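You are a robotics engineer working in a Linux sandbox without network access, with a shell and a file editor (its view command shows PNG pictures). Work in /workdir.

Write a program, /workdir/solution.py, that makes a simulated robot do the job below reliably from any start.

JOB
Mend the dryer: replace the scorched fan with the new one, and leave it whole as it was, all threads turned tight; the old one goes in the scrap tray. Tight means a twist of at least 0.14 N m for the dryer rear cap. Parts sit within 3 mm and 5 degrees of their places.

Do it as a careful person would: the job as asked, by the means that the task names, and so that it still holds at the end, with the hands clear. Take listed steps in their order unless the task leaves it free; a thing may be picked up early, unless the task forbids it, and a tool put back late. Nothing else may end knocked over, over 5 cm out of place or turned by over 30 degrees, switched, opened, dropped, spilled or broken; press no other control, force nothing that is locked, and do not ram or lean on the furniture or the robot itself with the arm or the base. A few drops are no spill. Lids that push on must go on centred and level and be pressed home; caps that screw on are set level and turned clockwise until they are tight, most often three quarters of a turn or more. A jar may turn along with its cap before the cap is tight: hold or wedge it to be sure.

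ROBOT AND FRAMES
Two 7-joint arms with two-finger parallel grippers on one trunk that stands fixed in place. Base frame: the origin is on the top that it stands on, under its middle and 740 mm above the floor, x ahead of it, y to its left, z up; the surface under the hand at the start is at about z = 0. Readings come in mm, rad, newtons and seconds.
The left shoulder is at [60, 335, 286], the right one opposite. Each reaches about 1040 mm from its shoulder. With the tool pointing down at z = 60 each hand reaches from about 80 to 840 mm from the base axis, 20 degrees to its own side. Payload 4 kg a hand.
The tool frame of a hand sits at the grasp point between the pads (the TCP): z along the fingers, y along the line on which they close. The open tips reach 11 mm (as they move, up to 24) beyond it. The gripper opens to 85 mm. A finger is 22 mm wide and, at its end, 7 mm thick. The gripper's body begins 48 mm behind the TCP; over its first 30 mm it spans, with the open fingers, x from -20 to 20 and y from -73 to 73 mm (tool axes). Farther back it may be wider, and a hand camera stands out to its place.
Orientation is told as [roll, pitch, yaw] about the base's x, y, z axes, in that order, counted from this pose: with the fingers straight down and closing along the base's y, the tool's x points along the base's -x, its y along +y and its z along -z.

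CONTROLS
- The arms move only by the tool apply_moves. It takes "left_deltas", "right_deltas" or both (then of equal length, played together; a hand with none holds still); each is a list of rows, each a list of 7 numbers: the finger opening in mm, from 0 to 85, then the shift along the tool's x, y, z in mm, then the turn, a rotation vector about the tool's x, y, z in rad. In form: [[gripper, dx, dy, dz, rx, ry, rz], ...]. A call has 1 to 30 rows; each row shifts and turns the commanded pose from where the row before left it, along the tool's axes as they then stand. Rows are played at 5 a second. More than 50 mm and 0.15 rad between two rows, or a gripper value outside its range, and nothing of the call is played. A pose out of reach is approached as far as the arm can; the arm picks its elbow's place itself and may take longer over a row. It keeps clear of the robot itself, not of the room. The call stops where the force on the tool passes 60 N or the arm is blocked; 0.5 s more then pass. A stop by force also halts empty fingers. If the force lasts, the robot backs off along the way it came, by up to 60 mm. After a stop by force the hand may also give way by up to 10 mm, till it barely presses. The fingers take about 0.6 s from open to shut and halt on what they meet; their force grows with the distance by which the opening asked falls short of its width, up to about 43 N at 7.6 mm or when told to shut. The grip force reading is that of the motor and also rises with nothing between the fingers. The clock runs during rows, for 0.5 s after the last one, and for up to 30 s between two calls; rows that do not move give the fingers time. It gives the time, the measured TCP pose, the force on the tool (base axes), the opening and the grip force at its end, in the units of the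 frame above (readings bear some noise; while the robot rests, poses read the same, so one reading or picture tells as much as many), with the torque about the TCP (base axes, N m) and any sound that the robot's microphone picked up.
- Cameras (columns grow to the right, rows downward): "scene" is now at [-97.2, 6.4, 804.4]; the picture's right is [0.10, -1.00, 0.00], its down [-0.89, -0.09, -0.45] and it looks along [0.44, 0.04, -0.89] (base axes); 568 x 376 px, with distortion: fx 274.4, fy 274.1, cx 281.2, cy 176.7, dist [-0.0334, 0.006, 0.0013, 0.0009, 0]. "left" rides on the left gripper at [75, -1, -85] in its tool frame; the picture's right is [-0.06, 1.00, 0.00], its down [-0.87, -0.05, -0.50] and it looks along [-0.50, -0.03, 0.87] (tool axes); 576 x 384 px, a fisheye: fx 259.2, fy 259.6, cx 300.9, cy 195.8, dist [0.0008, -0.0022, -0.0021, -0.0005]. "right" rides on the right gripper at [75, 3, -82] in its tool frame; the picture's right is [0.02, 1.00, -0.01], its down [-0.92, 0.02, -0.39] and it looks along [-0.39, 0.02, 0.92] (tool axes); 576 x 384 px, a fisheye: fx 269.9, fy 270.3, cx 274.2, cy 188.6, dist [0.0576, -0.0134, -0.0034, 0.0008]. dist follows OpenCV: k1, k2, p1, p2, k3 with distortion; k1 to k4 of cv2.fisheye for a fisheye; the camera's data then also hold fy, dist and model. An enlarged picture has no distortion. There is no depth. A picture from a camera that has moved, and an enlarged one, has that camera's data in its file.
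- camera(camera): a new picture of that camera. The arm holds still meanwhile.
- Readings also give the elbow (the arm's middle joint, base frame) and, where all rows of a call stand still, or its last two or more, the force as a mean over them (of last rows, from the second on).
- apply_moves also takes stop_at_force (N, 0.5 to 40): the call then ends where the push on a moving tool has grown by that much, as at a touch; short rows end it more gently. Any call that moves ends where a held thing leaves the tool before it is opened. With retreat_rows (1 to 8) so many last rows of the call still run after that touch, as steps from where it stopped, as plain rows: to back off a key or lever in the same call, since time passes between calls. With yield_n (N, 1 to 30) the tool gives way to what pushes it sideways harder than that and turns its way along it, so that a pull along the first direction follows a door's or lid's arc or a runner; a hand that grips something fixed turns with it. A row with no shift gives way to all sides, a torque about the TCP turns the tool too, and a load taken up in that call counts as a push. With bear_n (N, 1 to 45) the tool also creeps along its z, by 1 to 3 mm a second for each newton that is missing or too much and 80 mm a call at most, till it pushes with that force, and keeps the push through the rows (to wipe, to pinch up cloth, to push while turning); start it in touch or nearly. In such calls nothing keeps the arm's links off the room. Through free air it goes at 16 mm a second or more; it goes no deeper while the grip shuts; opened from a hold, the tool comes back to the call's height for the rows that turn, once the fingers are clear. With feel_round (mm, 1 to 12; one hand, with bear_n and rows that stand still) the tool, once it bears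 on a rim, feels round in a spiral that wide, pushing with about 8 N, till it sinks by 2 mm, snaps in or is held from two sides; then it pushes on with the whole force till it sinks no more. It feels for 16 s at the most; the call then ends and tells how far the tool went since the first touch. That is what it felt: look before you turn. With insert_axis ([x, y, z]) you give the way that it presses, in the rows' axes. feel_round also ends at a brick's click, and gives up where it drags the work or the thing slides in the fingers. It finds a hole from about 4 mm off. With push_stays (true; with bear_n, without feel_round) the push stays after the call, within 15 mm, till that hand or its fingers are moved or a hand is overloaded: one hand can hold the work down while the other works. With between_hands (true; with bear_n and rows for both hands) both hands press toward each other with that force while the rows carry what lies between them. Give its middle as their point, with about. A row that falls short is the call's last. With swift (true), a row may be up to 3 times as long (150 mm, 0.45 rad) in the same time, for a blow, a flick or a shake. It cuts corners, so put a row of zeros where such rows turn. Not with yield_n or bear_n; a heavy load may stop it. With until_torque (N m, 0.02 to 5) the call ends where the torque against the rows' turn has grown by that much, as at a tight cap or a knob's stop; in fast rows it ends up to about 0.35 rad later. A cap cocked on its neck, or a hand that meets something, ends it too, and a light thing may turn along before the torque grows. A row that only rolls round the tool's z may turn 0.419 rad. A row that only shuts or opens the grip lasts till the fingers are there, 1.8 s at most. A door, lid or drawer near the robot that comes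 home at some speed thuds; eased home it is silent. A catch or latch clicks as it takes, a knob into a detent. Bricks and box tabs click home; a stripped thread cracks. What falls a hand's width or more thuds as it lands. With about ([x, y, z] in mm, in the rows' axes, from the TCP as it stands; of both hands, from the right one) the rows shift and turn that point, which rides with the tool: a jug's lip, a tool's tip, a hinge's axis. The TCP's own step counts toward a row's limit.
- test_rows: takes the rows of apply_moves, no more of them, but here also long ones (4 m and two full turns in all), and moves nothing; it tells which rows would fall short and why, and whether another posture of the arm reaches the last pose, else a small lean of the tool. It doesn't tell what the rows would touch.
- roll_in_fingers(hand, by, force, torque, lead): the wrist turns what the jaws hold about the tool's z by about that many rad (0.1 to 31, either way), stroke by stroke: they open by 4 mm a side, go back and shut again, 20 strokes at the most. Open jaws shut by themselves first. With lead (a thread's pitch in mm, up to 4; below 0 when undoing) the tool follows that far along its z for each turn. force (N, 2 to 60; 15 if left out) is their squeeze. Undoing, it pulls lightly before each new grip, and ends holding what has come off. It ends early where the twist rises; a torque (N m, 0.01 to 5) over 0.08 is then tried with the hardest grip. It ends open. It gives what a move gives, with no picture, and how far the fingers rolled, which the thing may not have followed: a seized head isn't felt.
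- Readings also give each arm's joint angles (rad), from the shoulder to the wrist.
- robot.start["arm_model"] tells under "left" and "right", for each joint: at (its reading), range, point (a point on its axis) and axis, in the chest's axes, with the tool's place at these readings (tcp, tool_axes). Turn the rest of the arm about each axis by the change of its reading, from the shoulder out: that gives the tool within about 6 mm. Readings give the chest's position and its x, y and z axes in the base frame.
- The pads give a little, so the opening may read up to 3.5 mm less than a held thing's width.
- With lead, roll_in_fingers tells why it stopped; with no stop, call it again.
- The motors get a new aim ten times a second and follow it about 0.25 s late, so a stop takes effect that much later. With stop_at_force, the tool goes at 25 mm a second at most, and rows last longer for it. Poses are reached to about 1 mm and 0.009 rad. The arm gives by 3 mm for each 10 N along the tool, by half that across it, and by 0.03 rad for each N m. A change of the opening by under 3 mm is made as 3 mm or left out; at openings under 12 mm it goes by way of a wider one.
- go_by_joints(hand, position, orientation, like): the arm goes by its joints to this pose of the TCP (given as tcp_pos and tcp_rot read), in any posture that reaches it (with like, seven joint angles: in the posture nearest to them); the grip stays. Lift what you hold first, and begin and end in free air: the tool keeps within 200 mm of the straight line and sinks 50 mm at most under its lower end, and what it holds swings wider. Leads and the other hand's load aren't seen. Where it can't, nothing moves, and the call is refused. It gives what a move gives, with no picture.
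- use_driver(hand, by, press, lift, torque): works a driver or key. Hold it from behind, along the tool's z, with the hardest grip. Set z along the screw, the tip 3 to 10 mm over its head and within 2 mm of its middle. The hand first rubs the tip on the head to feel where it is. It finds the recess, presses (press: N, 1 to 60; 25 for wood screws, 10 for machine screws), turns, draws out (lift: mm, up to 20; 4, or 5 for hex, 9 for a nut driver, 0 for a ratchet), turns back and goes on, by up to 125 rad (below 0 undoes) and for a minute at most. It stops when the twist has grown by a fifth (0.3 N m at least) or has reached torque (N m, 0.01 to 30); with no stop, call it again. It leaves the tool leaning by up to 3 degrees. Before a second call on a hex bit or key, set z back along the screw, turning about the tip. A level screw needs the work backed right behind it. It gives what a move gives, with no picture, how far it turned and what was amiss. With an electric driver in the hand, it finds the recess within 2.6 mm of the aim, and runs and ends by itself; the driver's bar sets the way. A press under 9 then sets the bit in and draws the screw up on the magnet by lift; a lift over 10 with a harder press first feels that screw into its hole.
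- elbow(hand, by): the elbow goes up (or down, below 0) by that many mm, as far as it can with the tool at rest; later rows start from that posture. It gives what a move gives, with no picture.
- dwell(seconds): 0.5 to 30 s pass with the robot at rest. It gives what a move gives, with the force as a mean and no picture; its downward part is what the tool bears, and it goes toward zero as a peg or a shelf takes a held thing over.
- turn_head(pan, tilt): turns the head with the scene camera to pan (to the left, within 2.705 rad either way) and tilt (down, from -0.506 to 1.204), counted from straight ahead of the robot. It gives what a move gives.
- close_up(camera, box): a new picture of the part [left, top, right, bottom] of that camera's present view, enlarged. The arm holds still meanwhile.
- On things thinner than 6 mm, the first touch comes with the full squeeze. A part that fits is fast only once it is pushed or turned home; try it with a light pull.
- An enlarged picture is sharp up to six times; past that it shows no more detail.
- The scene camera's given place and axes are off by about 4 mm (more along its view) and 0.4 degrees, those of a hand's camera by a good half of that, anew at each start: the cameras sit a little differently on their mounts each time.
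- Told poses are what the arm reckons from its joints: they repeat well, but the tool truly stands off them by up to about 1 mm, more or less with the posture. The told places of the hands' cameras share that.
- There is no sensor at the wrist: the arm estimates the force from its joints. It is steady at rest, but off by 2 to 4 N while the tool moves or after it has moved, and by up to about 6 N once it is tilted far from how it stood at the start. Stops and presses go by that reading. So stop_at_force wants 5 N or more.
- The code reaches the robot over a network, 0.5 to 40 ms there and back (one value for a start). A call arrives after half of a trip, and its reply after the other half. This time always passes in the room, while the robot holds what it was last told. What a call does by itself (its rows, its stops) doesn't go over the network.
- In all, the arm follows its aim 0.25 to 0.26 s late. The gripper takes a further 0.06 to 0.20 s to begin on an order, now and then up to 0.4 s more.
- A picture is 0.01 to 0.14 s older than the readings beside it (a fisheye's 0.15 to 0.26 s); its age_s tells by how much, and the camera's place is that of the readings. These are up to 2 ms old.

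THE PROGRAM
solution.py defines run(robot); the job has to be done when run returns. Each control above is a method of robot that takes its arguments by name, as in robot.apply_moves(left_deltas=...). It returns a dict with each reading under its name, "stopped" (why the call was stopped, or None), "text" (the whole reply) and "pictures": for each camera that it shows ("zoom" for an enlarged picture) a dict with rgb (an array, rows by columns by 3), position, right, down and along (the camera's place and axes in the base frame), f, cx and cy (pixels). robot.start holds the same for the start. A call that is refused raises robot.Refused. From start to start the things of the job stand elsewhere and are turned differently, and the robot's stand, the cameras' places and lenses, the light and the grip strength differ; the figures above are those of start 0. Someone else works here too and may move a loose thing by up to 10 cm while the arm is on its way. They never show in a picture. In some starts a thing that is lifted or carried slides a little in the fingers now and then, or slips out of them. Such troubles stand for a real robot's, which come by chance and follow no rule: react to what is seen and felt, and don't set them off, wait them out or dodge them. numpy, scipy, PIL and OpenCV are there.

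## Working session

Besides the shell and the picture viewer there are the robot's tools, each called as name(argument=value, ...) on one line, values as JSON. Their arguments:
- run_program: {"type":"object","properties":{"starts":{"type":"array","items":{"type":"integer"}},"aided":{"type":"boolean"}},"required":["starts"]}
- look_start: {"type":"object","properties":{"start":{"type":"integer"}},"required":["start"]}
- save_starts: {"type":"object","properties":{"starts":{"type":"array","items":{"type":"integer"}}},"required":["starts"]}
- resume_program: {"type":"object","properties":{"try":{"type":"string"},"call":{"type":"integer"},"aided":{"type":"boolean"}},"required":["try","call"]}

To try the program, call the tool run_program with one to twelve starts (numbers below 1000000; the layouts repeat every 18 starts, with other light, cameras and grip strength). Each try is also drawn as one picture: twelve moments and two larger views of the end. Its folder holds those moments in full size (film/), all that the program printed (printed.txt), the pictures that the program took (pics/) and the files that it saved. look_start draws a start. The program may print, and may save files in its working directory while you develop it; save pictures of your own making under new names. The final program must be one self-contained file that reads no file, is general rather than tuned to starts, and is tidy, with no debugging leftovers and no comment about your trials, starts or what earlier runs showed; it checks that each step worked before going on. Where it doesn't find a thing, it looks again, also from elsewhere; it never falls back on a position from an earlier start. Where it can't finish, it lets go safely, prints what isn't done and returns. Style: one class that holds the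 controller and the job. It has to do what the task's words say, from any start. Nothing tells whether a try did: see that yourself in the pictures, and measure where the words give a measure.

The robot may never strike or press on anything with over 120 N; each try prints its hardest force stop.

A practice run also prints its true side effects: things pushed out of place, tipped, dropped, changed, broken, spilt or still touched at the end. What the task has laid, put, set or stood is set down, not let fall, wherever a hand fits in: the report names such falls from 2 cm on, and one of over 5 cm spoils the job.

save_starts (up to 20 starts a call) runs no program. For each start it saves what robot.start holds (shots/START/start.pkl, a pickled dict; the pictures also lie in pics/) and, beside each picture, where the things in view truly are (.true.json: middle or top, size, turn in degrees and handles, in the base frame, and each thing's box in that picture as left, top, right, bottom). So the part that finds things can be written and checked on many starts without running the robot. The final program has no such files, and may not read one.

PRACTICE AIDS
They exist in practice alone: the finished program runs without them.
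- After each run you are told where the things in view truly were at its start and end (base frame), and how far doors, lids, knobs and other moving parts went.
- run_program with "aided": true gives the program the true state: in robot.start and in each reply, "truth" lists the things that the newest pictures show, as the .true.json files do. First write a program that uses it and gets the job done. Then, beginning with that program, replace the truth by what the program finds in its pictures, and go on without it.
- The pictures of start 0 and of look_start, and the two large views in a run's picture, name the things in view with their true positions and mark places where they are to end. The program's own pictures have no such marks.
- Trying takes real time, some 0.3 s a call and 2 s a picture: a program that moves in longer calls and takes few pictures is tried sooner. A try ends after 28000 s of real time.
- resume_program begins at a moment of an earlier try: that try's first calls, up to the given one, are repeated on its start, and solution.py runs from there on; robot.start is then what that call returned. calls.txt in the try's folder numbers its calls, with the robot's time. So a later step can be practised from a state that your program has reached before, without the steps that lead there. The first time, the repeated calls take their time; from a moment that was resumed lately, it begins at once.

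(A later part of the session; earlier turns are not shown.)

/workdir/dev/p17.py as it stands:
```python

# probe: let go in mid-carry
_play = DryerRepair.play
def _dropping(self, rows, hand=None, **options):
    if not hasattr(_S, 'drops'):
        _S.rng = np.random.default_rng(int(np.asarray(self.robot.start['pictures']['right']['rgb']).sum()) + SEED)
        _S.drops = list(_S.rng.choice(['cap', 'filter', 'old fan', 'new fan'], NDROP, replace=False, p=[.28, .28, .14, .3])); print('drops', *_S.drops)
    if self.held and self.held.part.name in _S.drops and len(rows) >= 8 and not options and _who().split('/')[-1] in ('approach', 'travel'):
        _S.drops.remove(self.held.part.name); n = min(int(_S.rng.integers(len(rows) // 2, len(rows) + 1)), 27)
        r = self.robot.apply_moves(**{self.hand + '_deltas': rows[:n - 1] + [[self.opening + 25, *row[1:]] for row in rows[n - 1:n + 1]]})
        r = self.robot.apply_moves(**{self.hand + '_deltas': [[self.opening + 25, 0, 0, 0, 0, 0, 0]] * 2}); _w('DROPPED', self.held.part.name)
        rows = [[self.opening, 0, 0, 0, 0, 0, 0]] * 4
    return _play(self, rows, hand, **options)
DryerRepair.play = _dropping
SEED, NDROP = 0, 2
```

```bash
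cd /workdir && wc -l dev/a_vision.py dev/b_job.py dev/c_debug.py dev/p17.py && cat dev/mk.sh && cat dev/a_vision.py
```

```text
  398 dev/a_vision.py
  762 dev/b_job.py
   75 dev/c_debug.py
   15 dev/p17.py
 1250 total
#!/bin/sh
cd /workdir && cat dev/a_vision.py dev/b_job.py "$@" > solution.py && python -c "import ast;ast.parse(open('solution.py').read())"
"""Replace the scorched fan of a hair dryer that stands nose down in its stand.

The right arm does the job by its own camera and its sense of force; the left one only fetches
what lies out of its way. Lengths are in mm and angles in rad.
A pose is [x, y, z, yaw, lean x, lean y]; a part's place is its top and its axis.
"""
import heapq
from itertools import product
from types import SimpleNamespace

import cv2
import numpy as np
from scipy import ndimage
from scipy.optimize import least_squares
from scipy.signal import fftconvolve
from scipy.spatial import cKDTree
from scipy.spatial.transform import Rotation

UP = np.array([0.0, 0.0, 1.0])
DOWN = np.diag([-1.0, 1.0, -1.0])
SHOULDER = {'left': np.array([60.0, 330.0, 286.0]), 'right': np.array([60.0, -330.0, 286.0])}
UPPER_ARM, FOREARM, HAND = 421, 314, 309
WRIST_NEAR, WRIST_FAR = 285, 700
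LEANS = np.radians(np.arange(-40, 61, 10))
CELL = 2.5
LOOKOUT = 380
SQUEEZE = 15


def unit(vectors):
    return vectors / np.maximum(np.linalg.norm(vectors, axis=-1, keepdims=True), 1e-9)


def level(angles):
    return np.stack([np.cos(angles), np.sin(angles), np.zeros_like(angles)], -1)


def lattice(xs, ys, zs):
    return np.stack(np.meshgrid(xs, ys, zs, indexing='ij'), -1).astype(float)


def fingertip(opening):
    """How far the tips reach beyond the TCP at this opening."""
    return 24.4 - 13.4 * (opening / 85) ** 2


def pixels(view, points):
    p = (points - view.origin) @ view.axes
    if view.bend is None:
        scale = 1 / np.maximum(p[..., 2], 1e-3)
    else:
        off = np.hypot(p[..., 0], p[..., 1]) + 1e-9
        angle = np.arctan2(off, p[..., 2])
        scale = angle * np.polyval(view.bend, np.minimum(angle, 1.4) ** 2) / off
    return (p[..., :2] * scale[..., None] * view.focal + view.middle).astype(np.float32)


def rays(view, where):
    p = (where - view.middle) / view.focal
    off = np.linalg.norm(p, axis=-1, keepdims=True) + 1e-9
    angle = np.arctan(off)
    if view.bend is not None:
        for _ in range(10):
            angle = off / np.polyval(view.bend, np.minimum(angle, 1.4) ** 2)
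    return np.concatenate([p / off * np.sin(angle), np.cos(angle)], -1) @ view.axes.T


def sample(view, image, points):
    """The image at a two-dimensional array of points; zero outside the picture."""
    return cv2.remap(image, pixels(view, points), None, cv2.INTER_LINEAR)


def trimmed(view, trim):
    """The view with its camera's place corrected by a shift and a turn in the tool's axes."""
    turn = view.tool @ Rotation.from_rotvec(trim[3:]).as_matrix() @ view.tool.T
    return SimpleNamespace(**{**vars(view), 'origin': view.origin + view.tool @ trim[:3], 'axes': turn @ view.axes})


def make_view(picture, tcp, tool, opening, trim):
    """A hand-camera picture; clear marks the pixels that show neither the fingers nor the lens's rim."""
    view = SimpleNamespace(
        rgb=np.asarray(picture['rgb'], np.float32), tcp=tcp, tool=tool, edges={},
        origin=np.asarray(picture['position'], float),
        axes=np.stack([picture[key] for key in ('right', 'down', 'along')], 1),
        focal=np.array([picture['f'], picture.get('fy', picture['f'])]),
        middle=np.array([picture['cx'], picture['cy']]),
        bend=[*picture['dist'][::-1], 1] if picture.get('model') == 'fisheye' else None)
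    view.clear = np.ones(view.rgb.shape[:2], np.uint8)
    pad, tip = opening / 2, fingertip(opening)
    for xs, ys, zs in (((-12, 12), (pad - 0.5, pad + 9), (tip + 1, tip - 40)),
                       ((-15, 15), (pad + 5, pad + 16), (tip - 17, tip - 40)),
                       ((-20, 20), (pad + 2, pad + 35), (tip - 36, -50)),
                       ((-30, 30), (0, 75), (-52, -66))):
        for side in (-1, 1):
            corners = tcp + lattice(xs, side * np.array(ys), zs).reshape(-1, 3) @ tool.T
            outline = np.int32(np.clip(pixels(view, corners), -20000, 20000))
            cv2.fillConvexPoly(view.clear, cv2.convexHull(outline), 0)
    if view.bend is not None:
        dark, _ = ndimage.label(cv2.blur(view.rgb.max(2), (5, 5)) < 12)
        view.clear[np.isin(dark, [k for k in dark[[0, 0, -1, -1], [0, -1, 0, -1]] if k])] = 0
        view.clear = cv2.erode(view.clear, np.ones((17, 17), np.uint8))
    return trimmed(view, trim)


def edge_map(view, blur):
    """Thin edges as vectors of their doubled angle, spread over blur pixels."""
    if 0 not in view.edges:
        down, right = np.gradient(np.log(cv2.GaussianBlur(view.rgb, (0, 0), 1.2) + 10), axis=(0, 1))
        slope = np.sqrt(((right + 1j * down) ** 2).mean(2))
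        floor = 2.5 * np.median(np.abs(slope)) + 0.002
        ridge = cv2.Canny(np.int16(slope.real * 1e4), np.int16(slope.imag * 1e4), floor * 1e4, floor * 1.6e4, L2gradient=True)
        field = -(ridge > 0).astype(float) * slope ** 2 / (np.abs(slope) ** 2 + floor ** 2)
        view.edges[0] = np.dstack([field.real, field.imag]).astype(np.float32)
    if blur not in view.edges:
        spread = cv2.GaussianBlur(view.edges[0], (0, 0), blur) * np.float32(blur * 2.5)
        view.edges[blur] = spread / np.maximum(1, np.linalg.norm(spread, axis=2, keepdims=True) / 1.1)
    return view.edges[blur]


def contour(part, eye, tops, axes):
    """Points on a part's circles and flanks, their directions and whether the eye sees them."""
    height = ((eye - tops) * axes).sum(1, keepdims=True)
    across = eye - tops - height * axes + 1e-6
    away = np.linalg.norm(across, axis=1, keepdims=True)
    near = (across / away)[:, None]
    side = np.cross(axes[:, None], near)
    points, directions, seen = [], [], []
    for radius, depth, facing, is_rim in part.circles:
        angles = np.linspace(-np.pi, np.pi, int(10 + radius), endpoint=False)[:, None]
        points.append((tops - depth * axes)[:, None] + radius * (near * np.cos(angles) + side * np.sin(angles)))
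        directions.append(side * np.cos(angles) - near * np.sin(angles))
        seen.append((facing * (height + depth) > 0.25 * away * (not is_rim)) | is_rim & (away * np.cos(angles.T) > radius))
    for radius, first, last in part.flanks:
        depths = np.arange(first, last, 3.0)[:, None]
        cos = np.minimum(radius / away, 1)[:, None]
        for sign in (-1, 1):
            points.append(tops[:, None] - depths * axes[:, None] + radius * (near * cos + sign * side * np.sqrt(1 - cos ** 2)))
            directions.append(np.broadcast_to(axes[:, None], points[-1].shape))
            seen.append(np.broadcast_to(away > 1.5 * radius, points[-1].shape[:2]))
    return [np.concatenate(each, 1) for each in (points, directions, seen)]


def support(part, views, tops, axes, slack):
    """For each place: how many contour points lie within slack of an edge, and how many are in sight."""
    hits, counts = np.zeros(len(tops)), np.zeros(len(tops))
    for view in views:
        blur = max(1.0, round(2 * slack * view.focal[0] / np.linalg.norm(tops.mean(0) - view.origin)) / 2)
        for first in range(0, len(tops), 2000):
            batch = slice(first, first + 2000)
            points, directions, seen = contour(part, view.origin, tops[batch], axes[batch])
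            where = pixels(view, points)
            x, y = np.moveaxis(unit(pixels(view, points + 0.5 * directions) - where), 2, 0)
            edge = cv2.remap(edge_map(view, blur), where, None, cv2.INTER_LINEAR)
            seen = seen * cv2.remap(view.clear, where, None, cv2.INTER_NEAREST)
            hits[batch] += (seen * np.maximum(0, edge[..., 0] * (x * x - y * y) + edge[..., 1] * 2 * x * y)).sum(1)
            counts[batch] += seen.sum(1)
    return hits, counts


def fit(part, views, tops, axes, shifts, turns=(), slack=1.5, tries=3):
    """The best of the seeded places, refined along the given shifts of the top and turns of the axis."""
    def merit(tops, axes, slack):
        hits, counts = support(part, views, tops, axes, slack)
        return hits - 0.4 * counts

    axes = np.broadcast_to(axes, tops.shape)
    shifts, turns = np.reshape(shifts, (-1, 3)), np.reshape(turns, (-1, 3))
    merits, random, best = merit(tops, axes, slack), np.random.default_rng(0), None
    for _ in range(min(tries, len(tops))):
        top, axis = tops[merits.argmax()], axes[merits.argmax()]
        merits[(np.linalg.norm(tops - top, axis=1) < 3 * slack) & (axes @ axis > 0.9)] = -np.inf
        mean, spread = np.zeros(len(shifts) + len(turns)), np.eye(len(shifts) + len(turns))
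        for width in np.geomspace(slack, 0.2, 12):
            steps = np.vstack([mean, random.multivariate_normal(mean, spread, 30 * len(mean))])
            new_axes = unit(axis + np.cross(steps[:, len(shifts):] @ turns, axis))
            new_tops = top + steps[:, :len(shifts)] @ shifts + (new_axes - axis) * part.height / 2
            elite = steps[np.argsort(-merit(new_tops, new_axes, width))[:len(steps) // 7]]
            spread = 0.4 * spread + 0.6 * (elite - mean).T @ (elite - mean) / len(elite)
            mean = elite.mean(0)
        (hits,), (count,) = support(part, views, new_tops[:1], new_axes[:1], 0.35)
        if best is None or hits - 0.4 * count > best.merit:
            best = SimpleNamespace(top=new_tops[0], axis=new_axes[0], merit=hits - 0.4 * count,
                                   share=hits / max(count, 25 * len(views)))
    return best


def make_parts(size):
    """The cap, the filter and the two fans of a dryer of this relative size.

    A circle is (radius, depth under the top, the way its face looks, whether it is an outer rim),
    a flank is (radius, from depth, to depth), and the hull lists the circles that a part can rest on.
    """
    def part(name, colour, circles, flanks, hull, fallen=np.pi / 2):
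        return SimpleNamespace(
            name=name, is_fan='fan' in name, colour=np.array(colour), fallen=fallen,
            circles=[(r * size, d * size, facing, rim) for r, d, facing, rim in circles],
            flanks=size * np.array(flanks), hull=size * np.array(hull), radius=size * hull[-1][0],
            height=size * hull[-1][1], seat=None, place=None, on_dryer=name != 'new fan')

    rings = [(4.83 + 5.84 * i + side, 0, 1, False) for i in range(4) for side in (-1.03, 1.03)]
    cap = rings + [(28.4, 1.8, 1, True), (28.4, 41.8, -1, True), (26, 41.8, -1, False)]
    cup = [(22.95, 0.3, 1, True), (23.55, 5.8, 0, True), (23.55, 29, -1, True), (21, 29, -1, False)]
    fan = [(2.55, 0, 1, False), (6.7, 0, 1, False), (19.8, 18.6, 1, False)] + [(r, 19.4, -1, False) for r in (2.7, 6.7, 19.8)]
    fan_hull = [(6.8, 0), (19.8, 9), (19.8, 19.4)]
    return [part('cap', [(0, 0.6), (0.75, 1.35), (0.7, 1.55)], cap, [(28.6, 4, 41)], [(28.6, 0), (28.6, 41.8)]),
            part('filter', [(0.2, 1.5), (0, 0.85), (0, 0.55)], cup, [(23.5, 2, 28)], [(23.5, 0), (23.5, 29.2)]),
            part('old fan', [(0.06, 0.65), (1.3, 2.3), (1.6, 3.2)], fan, [], fan_hull, 2.6),
            part('new fan', [(0.3, 1.9), (0.88, 1.25), (0.88, 1.4)], fan, [], fan_hull, 2.6)]


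def middle(part, place):
    return place.top - place.axis * part.height / 2


def has_colour(part, view, place):
    """Whether the view shows roughly the part's hue at this place."""
    patch = middle(part, place) + lattice(*[np.linspace(-0.4, 0.4, 9) * part.radius] * 2, [0])[:, :, 0] @ view.axes.T
    r, g, b = np.median(sample(view, view.rgb, patch), axis=(0, 1)) + 4
    return all(low / 1.3 < ratio < high * 1.3 for ratio, (low, high) in zip((r / g, r / b), part.colour[1:]))


def shows(view, part, place):
    (hits,), (count,) = support(part, [view], place.top[None], place.axis[None], 0.5)
    return hits > 0.6 * max(count, 25) and has_colour(part, view, place)


def drop(part, axis):
    """How far a part's lowest point lies under its top."""
    rise = axis[..., 2:]
    return (part.hull[:, 0] * np.sqrt(np.maximum(0, 1 - rise ** 2)) + part.hull[:, 1] * rise).max(-1)


def fit_lying(part, views, near, floor):
    """The place of a part on a floor, about where the last view sees the point near.

    It stands, is upside down or has fallen over, unless a lean against something fits clearly better.
    """
    ray = near - views[-1].origin
    offsets = lattice(np.arange(-20, 21, 2.5), np.arange(-20, 21, 2.5), [0]).reshape(-1, 1, 3)
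    shifts = np.diag([1, 1, 1 if len(views) > 1 else 0.2])
    fallen = np.sin(part.fallen) * level(np.arange(20) * np.pi / 10) + np.cos(part.fallen) * UP
    places = []
    for axes, turns in ((UP[None], ()), (-UP[None], ()), (fallen, 0.08 * UP)):
        tops = near + axes * part.height / 2
        tops += np.outer(floor + drop(part, axes) - tops[:, 2], ray / ray[2])
        places.append(fit(part, views, (tops + offsets).reshape(-1, 3), np.tile(axes, (len(offsets), 1)), shifts, turns))
    best = max(places, key=lambda place: place.merit)
    leaning = fit(part, views, best.top[None], best.axis, shifts, 0.06 * np.eye(3))
    if leaning.share > best.share + 0.15 and leaning.axis @ best.axis < 0.993:
        best = leaning
    if len(views) > 1:
        best = fit(part, views[-1:], best.top[None], best.axis, 0.5 * views[-1].axes.T[:2], slack=0.7)
    return best


def fit_held(part, view, top, axis):
    """The place of a held part that was last seen at this one: it may have slid between the pads, or pivoted."""
    ways = view.tool.T[::2]
    best = fit(part, [view], top[None], axis, ways, slack=0.8)
    if best.share < 0.75:
        seeds = top + lattice(range(-18, 19), [0], range(-16, 21)).reshape(-1, 3) @ view.tool.T
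        for turns in ((), 0.05 * view.tool[:, 1]):
            place = fit(part, [view], seeds, axis, ways, turns, slack=0.6, tries=6)
            if place.share > max(0.45, best.share + 0.12):
                best = place
    return best


def disc(radius):
    return cv2.getStructuringElement(cv2.MORPH_ELLIPSE, (2 * int(radius) + 1,) * 2)


def plan_grid(height, cell=CELL):
    """The cells of the work area's map, as points at one height."""
    return lattice(np.arange(-250, 750, cell), np.arange(-550, 600, cell), [height])[:, :, 0]


def relief(view, others):
    """Points on the edges that a view shows, placed by sweeping their depth against the other views."""
    def detail(view):
        image = np.log(cv2.GaussianBlur(view.rgb, (0, 0), 0.8) + 25)
        return image - cv2.GaussianBlur(image, (0, 0), 4)

    def patch_sum(image):
        return cv2.blur(cv2.transform(image, np.ones((1, 3))), (9, 9))[rows, columns]

    own, images = detail(view), [detail(other) for other in others]
    rows, columns = np.nonzero(cv2.Canny(np.uint8(np.clip(own * 128 + 128, 0, 255)), 25, 45) & view.clear)
    height, width = view.clear.shape
    coarse = rays(view, np.stack(np.meshgrid(np.arange(width // 4), np.arange(height // 4)), -1) * 4 + 1.5)
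    depths = 1 / np.linspace(1 / 900, 1 / 150, 140)
    cost = np.zeros((len(depths), len(rows)))
    for i, depth in enumerate(depths):
        for other, image in zip(others, images):
            where = cv2.resize(pixels(other, view.origin + coarse * depth), (width, height))
            seen = cv2.remap(image, where, None, cv2.INTER_LINEAR)
            cost[i] += patch_sum((seen - own) ** 2) / patch_sum(seen ** 2 + own ** 2) / len(others)
    points = view.origin + rays(view, np.stack([columns, rows], -1)) * depths[cost.argmin(0), None]
    points = points[cost.min(0) < 0.12]
    return points[cKDTree(points).query(points, 10)[0][:, -1] < 15]


def bare(view):
    """The pixels that show the bare table: the largest even stretch of the picture."""
    image = np.log(cv2.GaussianBlur(view.rgb, (0, 0), 1.2) + 25)
    even = (np.hypot(*np.gradient(image, axis=(0, 1))).mean(2) < 0.016) & view.clear
    labels, _ = ndimage.label(cv2.erode(even, disc(3)))
    return cv2.dilate(np.uint8(labels == np.bincount(labels.ravel(), minlength=2)[1:].argmax() + 1), disc(3))


def thin_out(cloud, pitch):
    return cloud[np.unique(cloud // pitch, axis=0, return_index=True)[1]]


def find_wall(cloud):
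    """The upright plane with many points on it and none behind: its normal towards the robot and its offset."""
    cloud = thin_out(cloud[np.abs(cloud[:, 1]) < 500], 25)
    normals, offsets = -level(np.radians(np.arange(-75, 76))), np.arange(-1200, -300, 5)
    counts = np.array([np.histogram(cloud @ normal, offsets)[0] for normal in normals])
    behind = counts.cumsum(1)
    score = behind[:, 7:] - 3 * behind[:, :-7]
    best, first = np.unravel_index(score.argmax(), score.shape)
    return normals[best], offsets[first + 5]


def find_rings(view):
    """The ray to the middle of the cap's concentric rings, if the view shows them."""
    grid = plan_grid(190, 1)
    along_x, along_y = np.gradient(np.log(sample(view, view.rgb.mean(2), grid) + 10))
    slope = (along_x + 1j * along_y) * sample(view, view.clear, grid)
    spokes = np.add.outer(np.arange(-22, 23), 1j * np.arange(-22, 23))
    kernel = disc(22) * np.exp(-2j * np.angle(spokes)) / disc(22).sum()
    score = fftconvolve(slope ** 2 / (np.abs(slope) ** 2 + 0.03 ** 2), kernel, 'same').real
    return unit(grid.reshape(-1, 3)[score.argmax()] - view.origin) if score.max() > 0.45 else None


def agreeing(sights):
    """Those of the sights that point at the same thing as most do."""
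    spots = np.array([view.origin + ray * (190 - view.origin[2]) / ray[2] for view, ray in sights])
    return [sight for sight, spot in zip(sights, spots) if np.linalg.norm(spot - np.median(spots, 0)) < 40]


def meeting_point(sights, height=None):
    """Where the rays of untrimmed views meet, and the trim of the camera that makes them meet best."""
    def misses(guess):
        turn = Rotation.from_rotvec(guess[6:] / 1000).as_matrix()
        gaps = [np.cross(guess[:3] - view.origin - view.tool @ guess[3:6], view.tool @ turn @ view.tool.T @ ray)
                for view, ray in sights]
        return np.r_[np.ravel(gaps) / 0.25, guess[3:6] / 2.5, guess[6:] / 4, 0 if height is None else (guess[2] - height) / 0.2]

    best = least_squares(misses, np.zeros(9)).x
    return best[:3], best[3:] / [1, 1, 1, 1000, 1000, 1000]


def is_red(image):
    r, g, b = np.moveaxis(image, 2, 0)
    return (r > 1.7 * g + 5) & (r > 1.2 * b)


def find_tray(views, table):
    """The red rectangle that all of these views agree on: its middle, its half sides and their axes."""
    grid = plan_grid(table + 20)
    red, other = False, False
    for view in views:
        seen, here = sample(view, view.clear, grid) > 0, is_red(sample(view, cv2.blur(view.rgb, (3, 3)), grid))
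        red, other = red | seen & here, other | seen & ~here
    mask = cv2.morphologyEx(np.uint8(ndimage.binary_fill_holes(red & ~other)), cv2.MORPH_OPEN, disc(12 / CELL))
    for outline in cv2.findContours(mask, cv2.RETR_EXTERNAL, cv2.CHAIN_APPROX_NONE)[0]:
        outline = np.float32(grid[outline[:, 0, 1], outline[:, 0, 0], :2])
        middle, sides, turn = cv2.minAreaRect(outline)
        if 70 < min(sides) < 120 and 110 < max(sides) < 180 and cv2.contourArea(outline) > 0.8 * np.prod(sides):
            return SimpleNamespace(middle=np.r_[middle, table], half=np.array(sides) / 2, ways=level(np.radians([turn, turn + 90])))
    return None


def likely_spots(part, view, table, allowed):
    """Where on the allowed cells the view shows a patch of the part's colour and size, likeliest first."""
    grid = plan_grid(table + part.height / 2)
    is_pale = part.colour[0, 0] > 0.25
    image = cv2.blur(view.rgb if is_pale else cv2.morphologyEx(view.rgb, cv2.MORPH_OPEN, disc(2)), (3, 3))
    r, g, b = np.moveaxis((image + 3) / np.median(view.rgb[bare(view) > 0] + 3, axis=0), 2, 0)
    colour = np.dstack([np.maximum(r, b), r / g, r / b])
    alike = ((colour > part.colour[:, 0]) & (colour < part.colour[:, 1])).all(2) & view.clear
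    if is_pale:
        down, right = np.gradient(np.log(cv2.GaussianBlur(view.rgb.mean(2), (0, 0), 0.8) + 25))
        slope = right + 1j * down
        edges = cv2.erode(alike, disc(3)) * slope ** 2 / (np.abs(slope) ** 2 + 0.03 ** 2)
        blades = 3 * (ndimage.uniform_filter(np.abs(edges), 11) - np.abs(ndimage.uniform_filter(edges, 11)))
        alike = blades + 0.4 * (alike > bare(view))
    alike = sample(view, np.float32(alike), grid)
    inner, outer = disc(part.radius / CELL), disc(2 * part.radius / CELL)
    inside, around = cv2.filter2D(alike, -1, inner), cv2.filter2D(alike, -1, outer)
    score = allowed * (inside / inner.sum() - (around - inside) / (outer.sum() - inner.sum()))
    spots = []
    while len(spots) < 4 and score.max() > 0.15:
        spots.append(grid.reshape(-1, 3)[score.argmax()])
        score[np.linalg.norm(grid - spots[-1], axis=2) < 2 * part.radius] = 0
    return spots
```

```bash
cd /workdir && sed -n 1,480p dev/b_job.py
```

```text
def attitude(pose):
    return (Rotation.from_rotvec([*pose[4:], 0]) * Rotation.from_rotvec(pose[3] * UP)).as_matrix() @ DOWN


def make_pose(point, yaw, lean=0.0):
    """A pose that leans about the line on which the fingers close; a positive lean raises the camera."""
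    return np.r_[point, yaw, -np.sin(yaw) * lean, np.cos(yaw) * lean]


def shifted(pose, shift):
    return np.r_[pose[:3] + shift, pose[3:]]


def backed(pose, distance):
    return shifted(pose, -distance * attitude(pose)[:, 2])


def easy_yaw(point, hand='right'):
    """The yaw at which the last joint stands in the middle of its range."""
    return np.arctan2(*(point[:2] - SHOULDER[hand][:2])[::-1]) - np.pi


def eased(pose, hand='right'):
    """The pose, leant as little as it takes to bring the wrist within reach."""
    out = unit((pose[:3] - SHOULDER[hand]) * (1 - UP))
    hinge, extras = np.cross(UP, out), np.linspace(-0.7, 0.7, 141)
    wrists = pose[:3] - HAND * Rotation.from_rotvec(np.outer(extras, hinge)).apply(attitude(pose)[:, 2])
    reach = np.linalg.norm(wrists - SHOULDER[hand], axis=1)
    extra = extras[np.argmin(np.abs(extras) + np.abs(reach - np.clip(reach, WRIST_NEAR, WRIST_FAR)))]
    return np.r_[pose[:4], pose[4:] + extra * hinge[:2]]


def raised(pose, height, hand):
    return eased(np.r_[pose[:2], max(pose[2], height), pose[3:]], hand)


def within_reach(poses, hand):
    """Whether the arm, with its elbow up, follows these poses inside its joints' ranges."""
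    for pose in poses:
        tool = attitude(pose)
        wrist = pose[:3] - HAND * tool[:, 2] - SHOULDER[hand]
        reach = np.linalg.norm(wrist)
        if not WRIST_NEAR - 1 < reach < WRIST_FAR + 1:
            return False
        slope = np.arcsin(wrist[2] / reach) + np.arccos((UPPER_ARM ** 2 + reach ** 2 - FOREARM ** 2) / (2 * UPPER_ARM * reach))
        elbow = UPPER_ARM * (np.cos(slope) * unit(wrist * (1 - UP)) + np.sin(slope) * UP)
        x, y, z = unit(wrist - elbow) @ tool
        roll = np.unwrap([pose[3] - easy_yaw(pose, hand), np.arctan2(y, x)])[1]
        if abs(roll) > 2.8 or not 0.2 < np.arccos(z) < 2.0:
            return False
    return True


def make_rows(poses, opening, step, turn):
    """The rows of apply_moves that lead from the first pose through the others."""
    rows, point, tool = [], poses[0][:3], attitude(poses[0])
    for first, last in zip(poses, poses[1:]):
        change = last - first
        count = max(1, np.linalg.norm(change[:3]) / step, (abs(change[3]) + np.linalg.norm(change[4:])) / turn)
        for pose in np.linspace(first, last, int(np.ceil(count)) + 1)[1:]:
            shift = np.round((pose[:3] - point) @ tool, 1)
            spin = np.round(Rotation.from_matrix(tool.T @ attitude(pose)).as_rotvec(), 3)
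            point, tool = point + tool @ shift, tool @ Rotation.from_rotvec(spin).as_matrix()
            rows.append([float(opening), *shift.tolist(), *spin.tolist()])
    return rows


def hand_boxes(opening):
    """The hand as boxes in the tool's axes, fingers first.

    A box is x from and to, half of y, z from and to, the radius of its upright edges and the gap that it wants.
    """
    tip = fingertip(opening)
    return np.array([(-11, 11, opening / 2 + 8, tip - 20, tip, 0, 8),
                     (-14, 14, opening / 2 + 16, -20, tip - 20, 0, 12),
                     (-20, 20, 62 + 0.14 * opening, -90, -20, 8, 25),
                     (30, 98, 16, -120, -72, 5, 25),
                     (0, 80, 48, -170, -130, 15, 30),
                     (-58, 40, 40, -135, -85, 35, 25),
                     (-42, 42, 42, -340, -135, 40, 35)], float)


def rod(first, last, radius):
    """A row of balls (x, y, z, radius) between two points."""
    return np.linspace([*first, radius], [*last, radius], 2 + int(np.linalg.norm(np.subtract(last, first)) / (radius / 2 + 4)))


def robot_body():
    """The arms' columns and the mast, as balls."""
    return np.vstack([rod(shoulder * (1 - UP), shoulder + 60 * UP, 58) for shoulder in SHOULDER.values()] + [
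        rod((0, 0, 0), (0, 0, 60), 58), rod((35, 0, 105), (-130, 0, 105), 32), rod((-120, 0, 100), (-120, 0, 800), 45)])


class DryerRepair:
    """Opens the dryer, swaps its fan and closes it again. A step that goes wrong raises RuntimeError."""

    def __init__(self, robot):
        self.robot, self.now, self.heard = robot, robot.start, ''
        self.hand, self.opening, self.trim = 'right', 85.0, np.zeros(6)
        self.first_views = {hand: self.view_of(robot.start['pictures'][hand], hand) for hand in SHOULDER}
        self.table, self.high = -4.0, LOOKOUT
        self.parts = self.cap, self.filter, self.old_fan, self.new_fan = make_parts(1)
        self.survey_views, self.obstacles = [], robot_body()
        self.dryer = self.wall = self.free = self.tray = self.held = None

    # The job

    def run(self):
        steps = [('find the dryer and the tray', self.get_ready),
                 ('take off the cap', lambda: self.lay_aside(self.cap)),
                 ('take off the filter', lambda: self.lay_aside(self.filter)),
                 ('put the scorched fan in the tray', self.scrap),
                 ('press on the new fan', lambda: self.mount(self.new_fan, self.press_fan)),
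                 ('put back the filter', lambda: self.mount(self.filter, lambda: self.bear(12))),
                 ('screw the cap on tight', lambda: self.mount(self.cap, self.screw_on)),
                 ('make sure that the scorched fan is still in the tray', self.scrap)]
        for done, (name, step) in enumerate(steps):
            if not self.attempt(name, step):
                self.attempt('put down what the hand holds', self.park)
                self.attempt('lift the hand clear', self.rise)
                print('Not done: ' + '; '.join(name for name, _ in steps[done:]) + '.')
                return
        print('The dryer is mended.')

    def attempt(self, name, step):
        """Runs a step, which looks before it acts, until it works or has failed too often."""
        for tries in range(7):
            try:
                if tries:
                    self.withdraw()
                step()
                return True
            except (RuntimeError, self.robot.Refused) as trouble:
                print(f'Trying to {name}: {trouble}.')
        return False

    def get_ready(self):
        self.swing('left', 2.1, 480)
        self.survey()
        self.measure_dryer()
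        self.map_room()

    def lay_aside(self, part):
        self.take_off(part)
        if self.held:
            self.park()
        else:
            self.locate(part)

    def scrap(self):
        fan = self.old_fan
        self.take_off(fan)
        if not self.held:
            if self.is_scrapped():
                return
            self.pick(fan)
        self.locate_tray()
        along = self.tray.ways[self.tray.half.argmax()]
        self.set_down([self.tray.middle + 4 * UP + offset * along for offset in (0, -22, 22)], self.tray_is_below)
        if not self.is_scrapped():
            raise RuntimeError('the fan lies outside the tray')

    def is_scrapped(self):
        self.locate_tray()
        self.locate(self.old_fan)
        off = middle(self.old_fan, self.old_fan.place) - self.tray.middle
        return (np.abs(self.tray.ways @ off) < self.tray.half - 12).all()

    def mount(self, part, fasten):
        """Fetches a part, lowers it onto the dryer, fastens it and sees that it sits where it should."""
        self.take_off(part)
        self.fetch(part)
        seated, above = make_pose(part.seat, easy_yaw(self.dryer) + (1.5 if part is self.cap else 0)), part.height + 4
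        self.travel(shifted(seated, (above + 15 + self.held.top[2]) * UP))
        if self.slide() > (0 if part.is_fan else 2.5) or self.held.axis[2] > -0.999:
            raise RuntimeError(f'the {part.name} has slid in the fingers')
        seated = shifted(seated, -attitude(seated) @ self.held.top)
        self.settle(shifted(seated, above * UP))
        part.on_dryer = True
        self.touch(above + 6)
        if self.pose()[2] > seated[2] + 10:
            self.bear(8, feel_round=3)
        if self.pose()[2] > seated[2] + 10:
            raise RuntimeError(f'the {part.name} does not go on')
        self.held = None
        fasten()
        self.let_go()
        place = self.look_into_dryer(part)
        if place is None or place.top[2] > part.seat[2] + 1.2:
            raise RuntimeError(f'the {part.name} is not home')

    def press_fan(self):
        """Presses ever harder, giving way to the side, till the fan clicks."""
        self.heard, pressed, start = '', np.zeros(3), self.pose()[:3]
        while 'snap' not in self.heard and self.read('wrist_force')[2] < 52 and pressed[2] > -45:
            step = 0.15 * self.read('wrist_force') * (1 - UP) - 2 * UP
            self.shift(step, 1)
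            pressed += step
        self.shift(self.pose()[:3] - start - pressed, 4)
        if 'snap' not in self.heard:
            raise RuntimeError('the fan did not click home')

    def screw_on(self):
        """Turns the cap on stroke by stroke, till the twist stops two strokes running."""
        start, stops = easy_yaw(self.dryer) + 1.5, 0
        for _ in range(16):
            stopped = self.roll(3, 0.05 if stops else 0.12, bear_n=6, until_torque=0.5)
            stops = stops + 1 if stopped else 0
            if stops >= 2 and start - self.pose()[3] < 0.6:
                return
            height = self.pose()[2]
            self.let_go()
            self.roll(self.pose()[3] - start, 0.19)
            self.settle(make_pose([*self.dryer[:2], height], start))
            self.clamp(self.cap, 2 * self.cap.radius)
        raise RuntimeError('the cap does not get tight')

    def unscrew(self):
        """Turns the gripped cap off stroke by stroke, till it follows a light pull."""
        start = self.pose()[3]
        for _ in range(16):
            self.roll(-3, 0.19, lead=2)
            height = self.pose()[2]
            for lift in (4, 8):
                self.shift(4 * UP, 2)
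                if self.pose()[2] < height + lift - 2 or self.read('wrist_force')[2] < -8:
                    break
            else:
                return
            self.shift(-lift * UP, 2)
            self.let_go()
            self.roll(self.pose()[3] - start, 0.19)
            self.settle(make_pose([*self.dryer[:2], height], start))
            self.clamp(self.cap, 2 * self.cap.radius)
        raise RuntimeError('the cap does not come off')

    def take_off(self, part):
        """Takes a part off the dryer, if it is there; the first look also tells where it belongs."""
        if self.held or not part.on_dryer:
            return
        part.place = self.look_into_dryer(part)
        if part.place is None:
            if part.seat is None:
                raise RuntimeError(f'the {part.name} is not to be seen in the dryer')
            part.on_dryer = False
            return
        if part.seat is None:
            part.seat = part.place.top
            self.new_fan.seat = self.old_fan.seat
        pose, width = self.grasp(part, easy_yaw(self.dryer) - (1.5 if part is self.cap else 0), 0)
        self.grip(width + 14)
        self.settle(backed(pose, 15))
        pose = self.close_on(part, pose, width)
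        if part is self.cap:
            self.unscrew()
        else:
            self.shift(20 * UP, 2)
        self.hold(part, pose)
        self.shift(30 * UP, 8)

    # Handling loose parts

    def fetch(self, part):
        """Gets a part upright and square into the right hand, by way of a clear spot if it lies badly."""
        for _ in range(6):
            self.park()
            self.pick(part)
            if self.hand == 'right' and self.held.axis[2] < -0.999:
                return
        raise RuntimeError(f'the {part.name} cannot be stood upright')

    def grasp(self, part, yaw, lean):
        """The pose and the width of a grip: a standing fan by its hub, all else across the wall or the ends."""
        top, axis = part.place.top, part.place.axis
        pose = make_pose(top, yaw, lean)
        across, closing, along = attitude(pose).T
        if part.is_fan and axis[2] > 0.9:
            width, floor = 2 * part.hull[0, 0], top[2] - part.hull[1, 1] + 0.8
            tips = top - part.hull[1, 1] * UP + np.clip(25 * lean, -5, 5) * across
            tips[2] = floor + 11 * abs(np.sin(lean))
        elif abs(axis @ closing) > 0.8:
            width, tips = part.height, middle(part, part.place) - 5 * along
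        else:
            width, floor = 2 * part.radius, top[2] - drop(part, axis) + 2
            tips = top - (0.77 if part.is_fan else 0.5) * part.height * axis + max(5, 0.2 * part.height) * along
            tips += along * max(0, floor + 11 * abs(np.sin(lean)) - tips[2]) / along[2]
        return make_pose(tips - fingertip(width) * along, yaw, lean), width

    def grasp_options(self, part):
        """The grips on a lying part; those of the right hand and those that can right it come cheaper."""
        axis = part.place.axis
        tilt = np.arccos(np.clip(axis[2], -1, 1))
        pitch = 0.15 if abs(axis[2]) > 0.97 else np.pi if part.is_fan else np.pi / 2
        yaws = np.arctan2(axis[1], axis[0]) + pitch * np.arange(-90, 60)
        for hand, extra in (('right', 0), ('left', 4)):
            easy = easy_yaw(part.place.top, hand)
            for yaw, lean in product(yaws[np.abs(yaws - easy) < 2.7], LEANS):
                pose, _ = self.grasp(part, yaw, lean)
                x, y, z = axis @ attitude(pose)
                askew = abs(y) + np.abs(np.arctan2(x, -z) - LEANS).min() - max(0, tilt - np.pi / 2)
                cost = extra + 0.03 * (yaw - easy) ** 2 + 0.5 * (lean != 0) + abs(lean) + 3 * (askew > 0.1)
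                yield cost, hand, [pose], (yaw, lean)

    def pick(self, part):
        view, hand = self.locate(part), self.hand
        for _ in range(3):
            self.grip(85)
            guess, opening = part.place, 30 if part.is_fan and part.place.axis[2] > 0.9 else 2 * part.radius + 14
            yaw, lean = self.approach(self.grasp_options(part), opening, part, lambda pose: backed(pose, 55))
            earlier = [view] if hand == self.hand else []
            view, hand = self.zoom(middle(part, guess), 2 * part.radius + 45), self.hand
            place = fit_lying(part, [*earlier, view], middle(part, guess), guess.top[2] - drop(part, guess.axis))
            if not shows(view, part, place):
                raise RuntimeError(f'the {part.name} is no longer there')
            part.place = place
            if np.linalg.norm(place.top - guess.top) < 10 and place.axis @ guess.axis > 0.99:
                break
            self.withdraw()
        pose, width = self.grasp(part, yaw, lean)
        self.grip(width + 14)
        self.settle(backed(pose, 35))
        self.hold(part, self.close_on(part, pose, width))
        self.move([backed(pose, 55), eased(backed(pose, 125), hand)], 12)

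    def close_on(self, part, pose, width):
        """Brings the open fingers round a part and grips it; returns the pose in which they did."""
        self.move([pose], 4, stop_at_force=12)
        if np.linalg.norm(self.pose()[:3] - pose[:3]) > 4.5:
            raise RuntimeError(f'the fingers met something on their way to the {part.name}')
        self.clamp(part, width)
        return self.pose()

    def hold(self, part, pose):
        """Notes how a part that was gripped in this pose sits in the hand."""
        tool = attitude(pose)
        centre, axis = (middle(part, part.place) - pose[:3]) @ tool * [1, 0, 1], part.place.axis @ tool
        self.held = SimpleNamespace(part=part, top=centre + axis * part.height / 2, axis=axis)
        part.on_dryer = False
        self.slide()

    def slide(self):
        """Looks at the held part; if it has moved in the fingers, notes where it sits and returns how far it went."""
        held, pose = self.held, self.pose()
        part, tool = held.part, attitude(pose)
        top, axis = pose[:3] + tool @ held.top, tool @ held.axis
        view = self.zoom(top - axis * part.height / 2, 2 * part.radius + 35)
        place = fit_held(part, view, top, axis)
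        if np.linalg.norm(np.cross(place.top - top, unit(top - view.origin))) < 1.5 and place.axis @ axis > 0.994:
            return 0
        held.top, held.axis = (place.top - pose[:3]) @ tool, place.axis @ tool
        return np.linalg.norm(place.top - top)

    def park(self):
        """Sets the held part, if any, down on a clear stretch of the table."""
        if not self.held:
            return
        grid = plan_grid(self.table)
        room = CELL * ndimage.distance_transform_edt(self.free)
        for x, y, _, radius in self.loose_things(self.held.part):
            room = np.minimum(room, np.hypot(grid[..., 0] - x, grid[..., 1] - y) - radius)
        reach = np.linalg.norm((grid - SHOULDER['right'])[..., :2], axis=2)
        tall = self.obstacles[self.obstacles[:, 2] > 70]
        distance, nearest = cKDTree(tall[:, :2]).query(grid[..., :2])
        elbow_room = np.minimum(distance - tall[nearest, 3], grid @ self.wall[0] - self.wall[1])
        merit = np.minimum(room, 80) + 0.5 * np.minimum(elbow_room, 180) - 0.5 * np.abs(reach - np.clip(reach, 340, 520))
        merit -= 0.5 * np.maximum(0, 200 - grid[..., 0])
        merit[room < 42] = -np.inf
        spots = []
        while len(spots) < 8 and np.isfinite(merit.max()):
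            spots.append(grid.reshape(-1, 3)[merit.argmax()])
            merit[np.linalg.norm(grid - spots[-1], axis=2) < 45] = -np.inf
        part = self.held.part
        self.set_down(spots, lambda: True)
        if part.place.axis[2] > 0.999:
            self.table = part.place.top[2] - part.height

    def placing_options(self, spots):
        """The poses that rest the held part on one of the spots with their costs; upright comes cheapest."""
        held, part = self.held, self.held.part
        for rank, spot in enumerate(spots):
            for turn, lean in product(np.arange(-2.4, 2.5, 0.2), LEANS):
                yaw = easy_yaw(spot, self.hand) + turn
                tool = attitude(make_pose(spot, yaw, lean))
                axis = tool @ held.axis
                top = spot + axis * (1 - UP) * part.height / 2 + drop(part, axis) * UP
                poses = [make_pose(top - tool @ held.top, yaw, lean)]
                cost = 0.1 * rank + 0.03 * turn ** 2 + abs(lean)
                if part is not self.old_fan and abs(held.axis[1]) < 0.8:
                    tilt = np.arctan2(-axis @ level(yaw), axis[2])
                    cost += 3 * abs(tilt) + (0 if part.is_fan else 4 * abs(np.sin(2 * tilt)))
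                    if 1.3 < abs(tilt) < 2.9:
                        poses.append(make_pose(spot + 35 * UP, yaw, np.radians(-40 if tilt > 0 else 50)))
                yield cost, self.hand, poses, None

    def set_down(self, spots, is_ready):
        self.slide()
        held = self.held
        self.approach(self.placing_options(spots), self.read('grip_width') + 14, held.part, lambda pose: shifted(pose, 40 * UP))
        if not is_ready():
            raise RuntimeError('what lies below has changed')
        height = self.pose()[2]
        self.touch(62)
        if height - self.pose()[2] < 22:
            raise RuntimeError('something is in the way below')
        self.slide()
        pose = self.pose()
        held.part.place = SimpleNamespace(top=pose[:3] + attitude(pose) @ held.top, axis=attitude(pose) @ held.axis)
        held.part.on_dryer, self.held = False, None
        self.withdraw()

    # Looking

    def view_of(self, picture, hand):
        pose = self.pose(hand)
        return make_view(picture, pose[:3], attitude(pose), self.read('grip_width', hand), self.trim * (hand == 'right'))

    def look(self):
        self.rest()
        view = self.view_of(self.robot.camera(camera=self.hand)['pictures'][self.hand], self.hand)
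        if self.held:
            part = self.held.part
            centre = view.tcp + view.tool @ middle(part, self.held)
            size = view.focal[0] * (part.radius + 8) / np.linalg.norm(centre - view.origin)
            cv2.circle(view.clear, np.int32(pixels(view, centre)), int(size), 0, -1)
        return view

    def zoom(self, point, field):
        """An enlarged view about field mm wide around a point."""
        self.rest()
        pose, first = self.pose(), self.first_views[self.hand]
        point = first.tcp + first.tool @ attitude(pose).T @ (point - pose[:3])
        half = np.clip(first.focal[0] * field / np.linalg.norm(point - first.origin) / 2, 40, 150)
        x, y = np.clip(pixels(first, point), half, np.array(first.clear.shape[::-1]) - half)
        box = [int(round(edge)) for edge in (x - half, y - half, x + half, y + half)]
        return self.view_of(self.robot.close_up(camera=self.hand, box=box)['pictures']['zoom'], self.hand)

    def survey(self):
        """Takes three pictures, an L apart, from each of four places over the table."""
        self.grip(85)
        self.trim, self.survey_views = np.zeros(6), []
        for x, y, yaw in ((220, -80, 0), (220, 130, 0), (220, 150, -1.57), (180, -110, -1.57)):
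            for dx, dy in ((60, 0), (0, 0), (0, 60)):
                self.move([eased(make_pose([x + dx, y + dy, LOOKOUT], yaw))])
                self.survey_views.append(self.look())

    def measure_dryer(self):
        """Finds the cap's top by sight from all round and by touch, and with it the camera's trim and the parts' size."""
        sights = agreeing([(view, ray) for view in self.survey_views if (ray := find_rings(view)) is not None])
        if len(sights) < 4:
            raise RuntimeError('the cap is not to be seen')
        top, _ = meeting_point(sights)
        model, sights, ranges = make_parts(1)[0], [], []
        for height, turn in ((110, 1.57), (25, 1.57), (25, 0), (25, -1.57), (110, -1.57)):
            self.move([eased(make_pose(top + height * UP, easy_yaw(top) + turn))])
            view = self.zoom(top, 90)
            ray = top - view.origin
            seeds = (ray + lattice(range(-8, 9), range(-8, 9), [0]).reshape(-1, 1, 3)) / np.arange(0.86, 1.2, 0.02)[:, None]
            place = fit(model, [view], view.origin + seeds.reshape(-1, 3), UP, [*(0.5 * view.axes.T[:2]), 0.01 * ray], slack=0.5, tries=1)
            if place.share < 0.6:
                raise RuntimeError('the cap is not where it seemed to be')
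            sights.append((view, unit(place.top - view.origin)))
            ranges.append(np.linalg.norm(place.top - view.origin))
        top, _ = meeting_point(sights)
        self.grip(14)
        self.settle(make_pose(top + 36 * UP, easy_yaw(top)))
        self.touch(24, 1)
        self.dryer, self.trim = meeting_point(sights, self.pose()[2] - fingertip(0))
        self.shift(20 * UP, 10)
        size = np.median([np.linalg.norm(self.dryer - view.origin - view.tool @ self.trim[:3]) / distance
                          for (view, _), distance in zip(sights, ranges)])
        self.parts = self.cap, self.filter, self.old_fan, self.new_fan = make_parts(size)
        self.high = self.dryer[2] + 75

    def map_room(self):
        views = [trimmed(view, self.trim) for view in self.survey_views]
        cloud = np.vstack([relief(views[i + 1], [views[i], views[i + 2]]) for i in range(0, len(views), 3)])
        cloud = cloud[cloud[:, 2] > self.table + 38]
        self.wall = find_wall(cloud)
```

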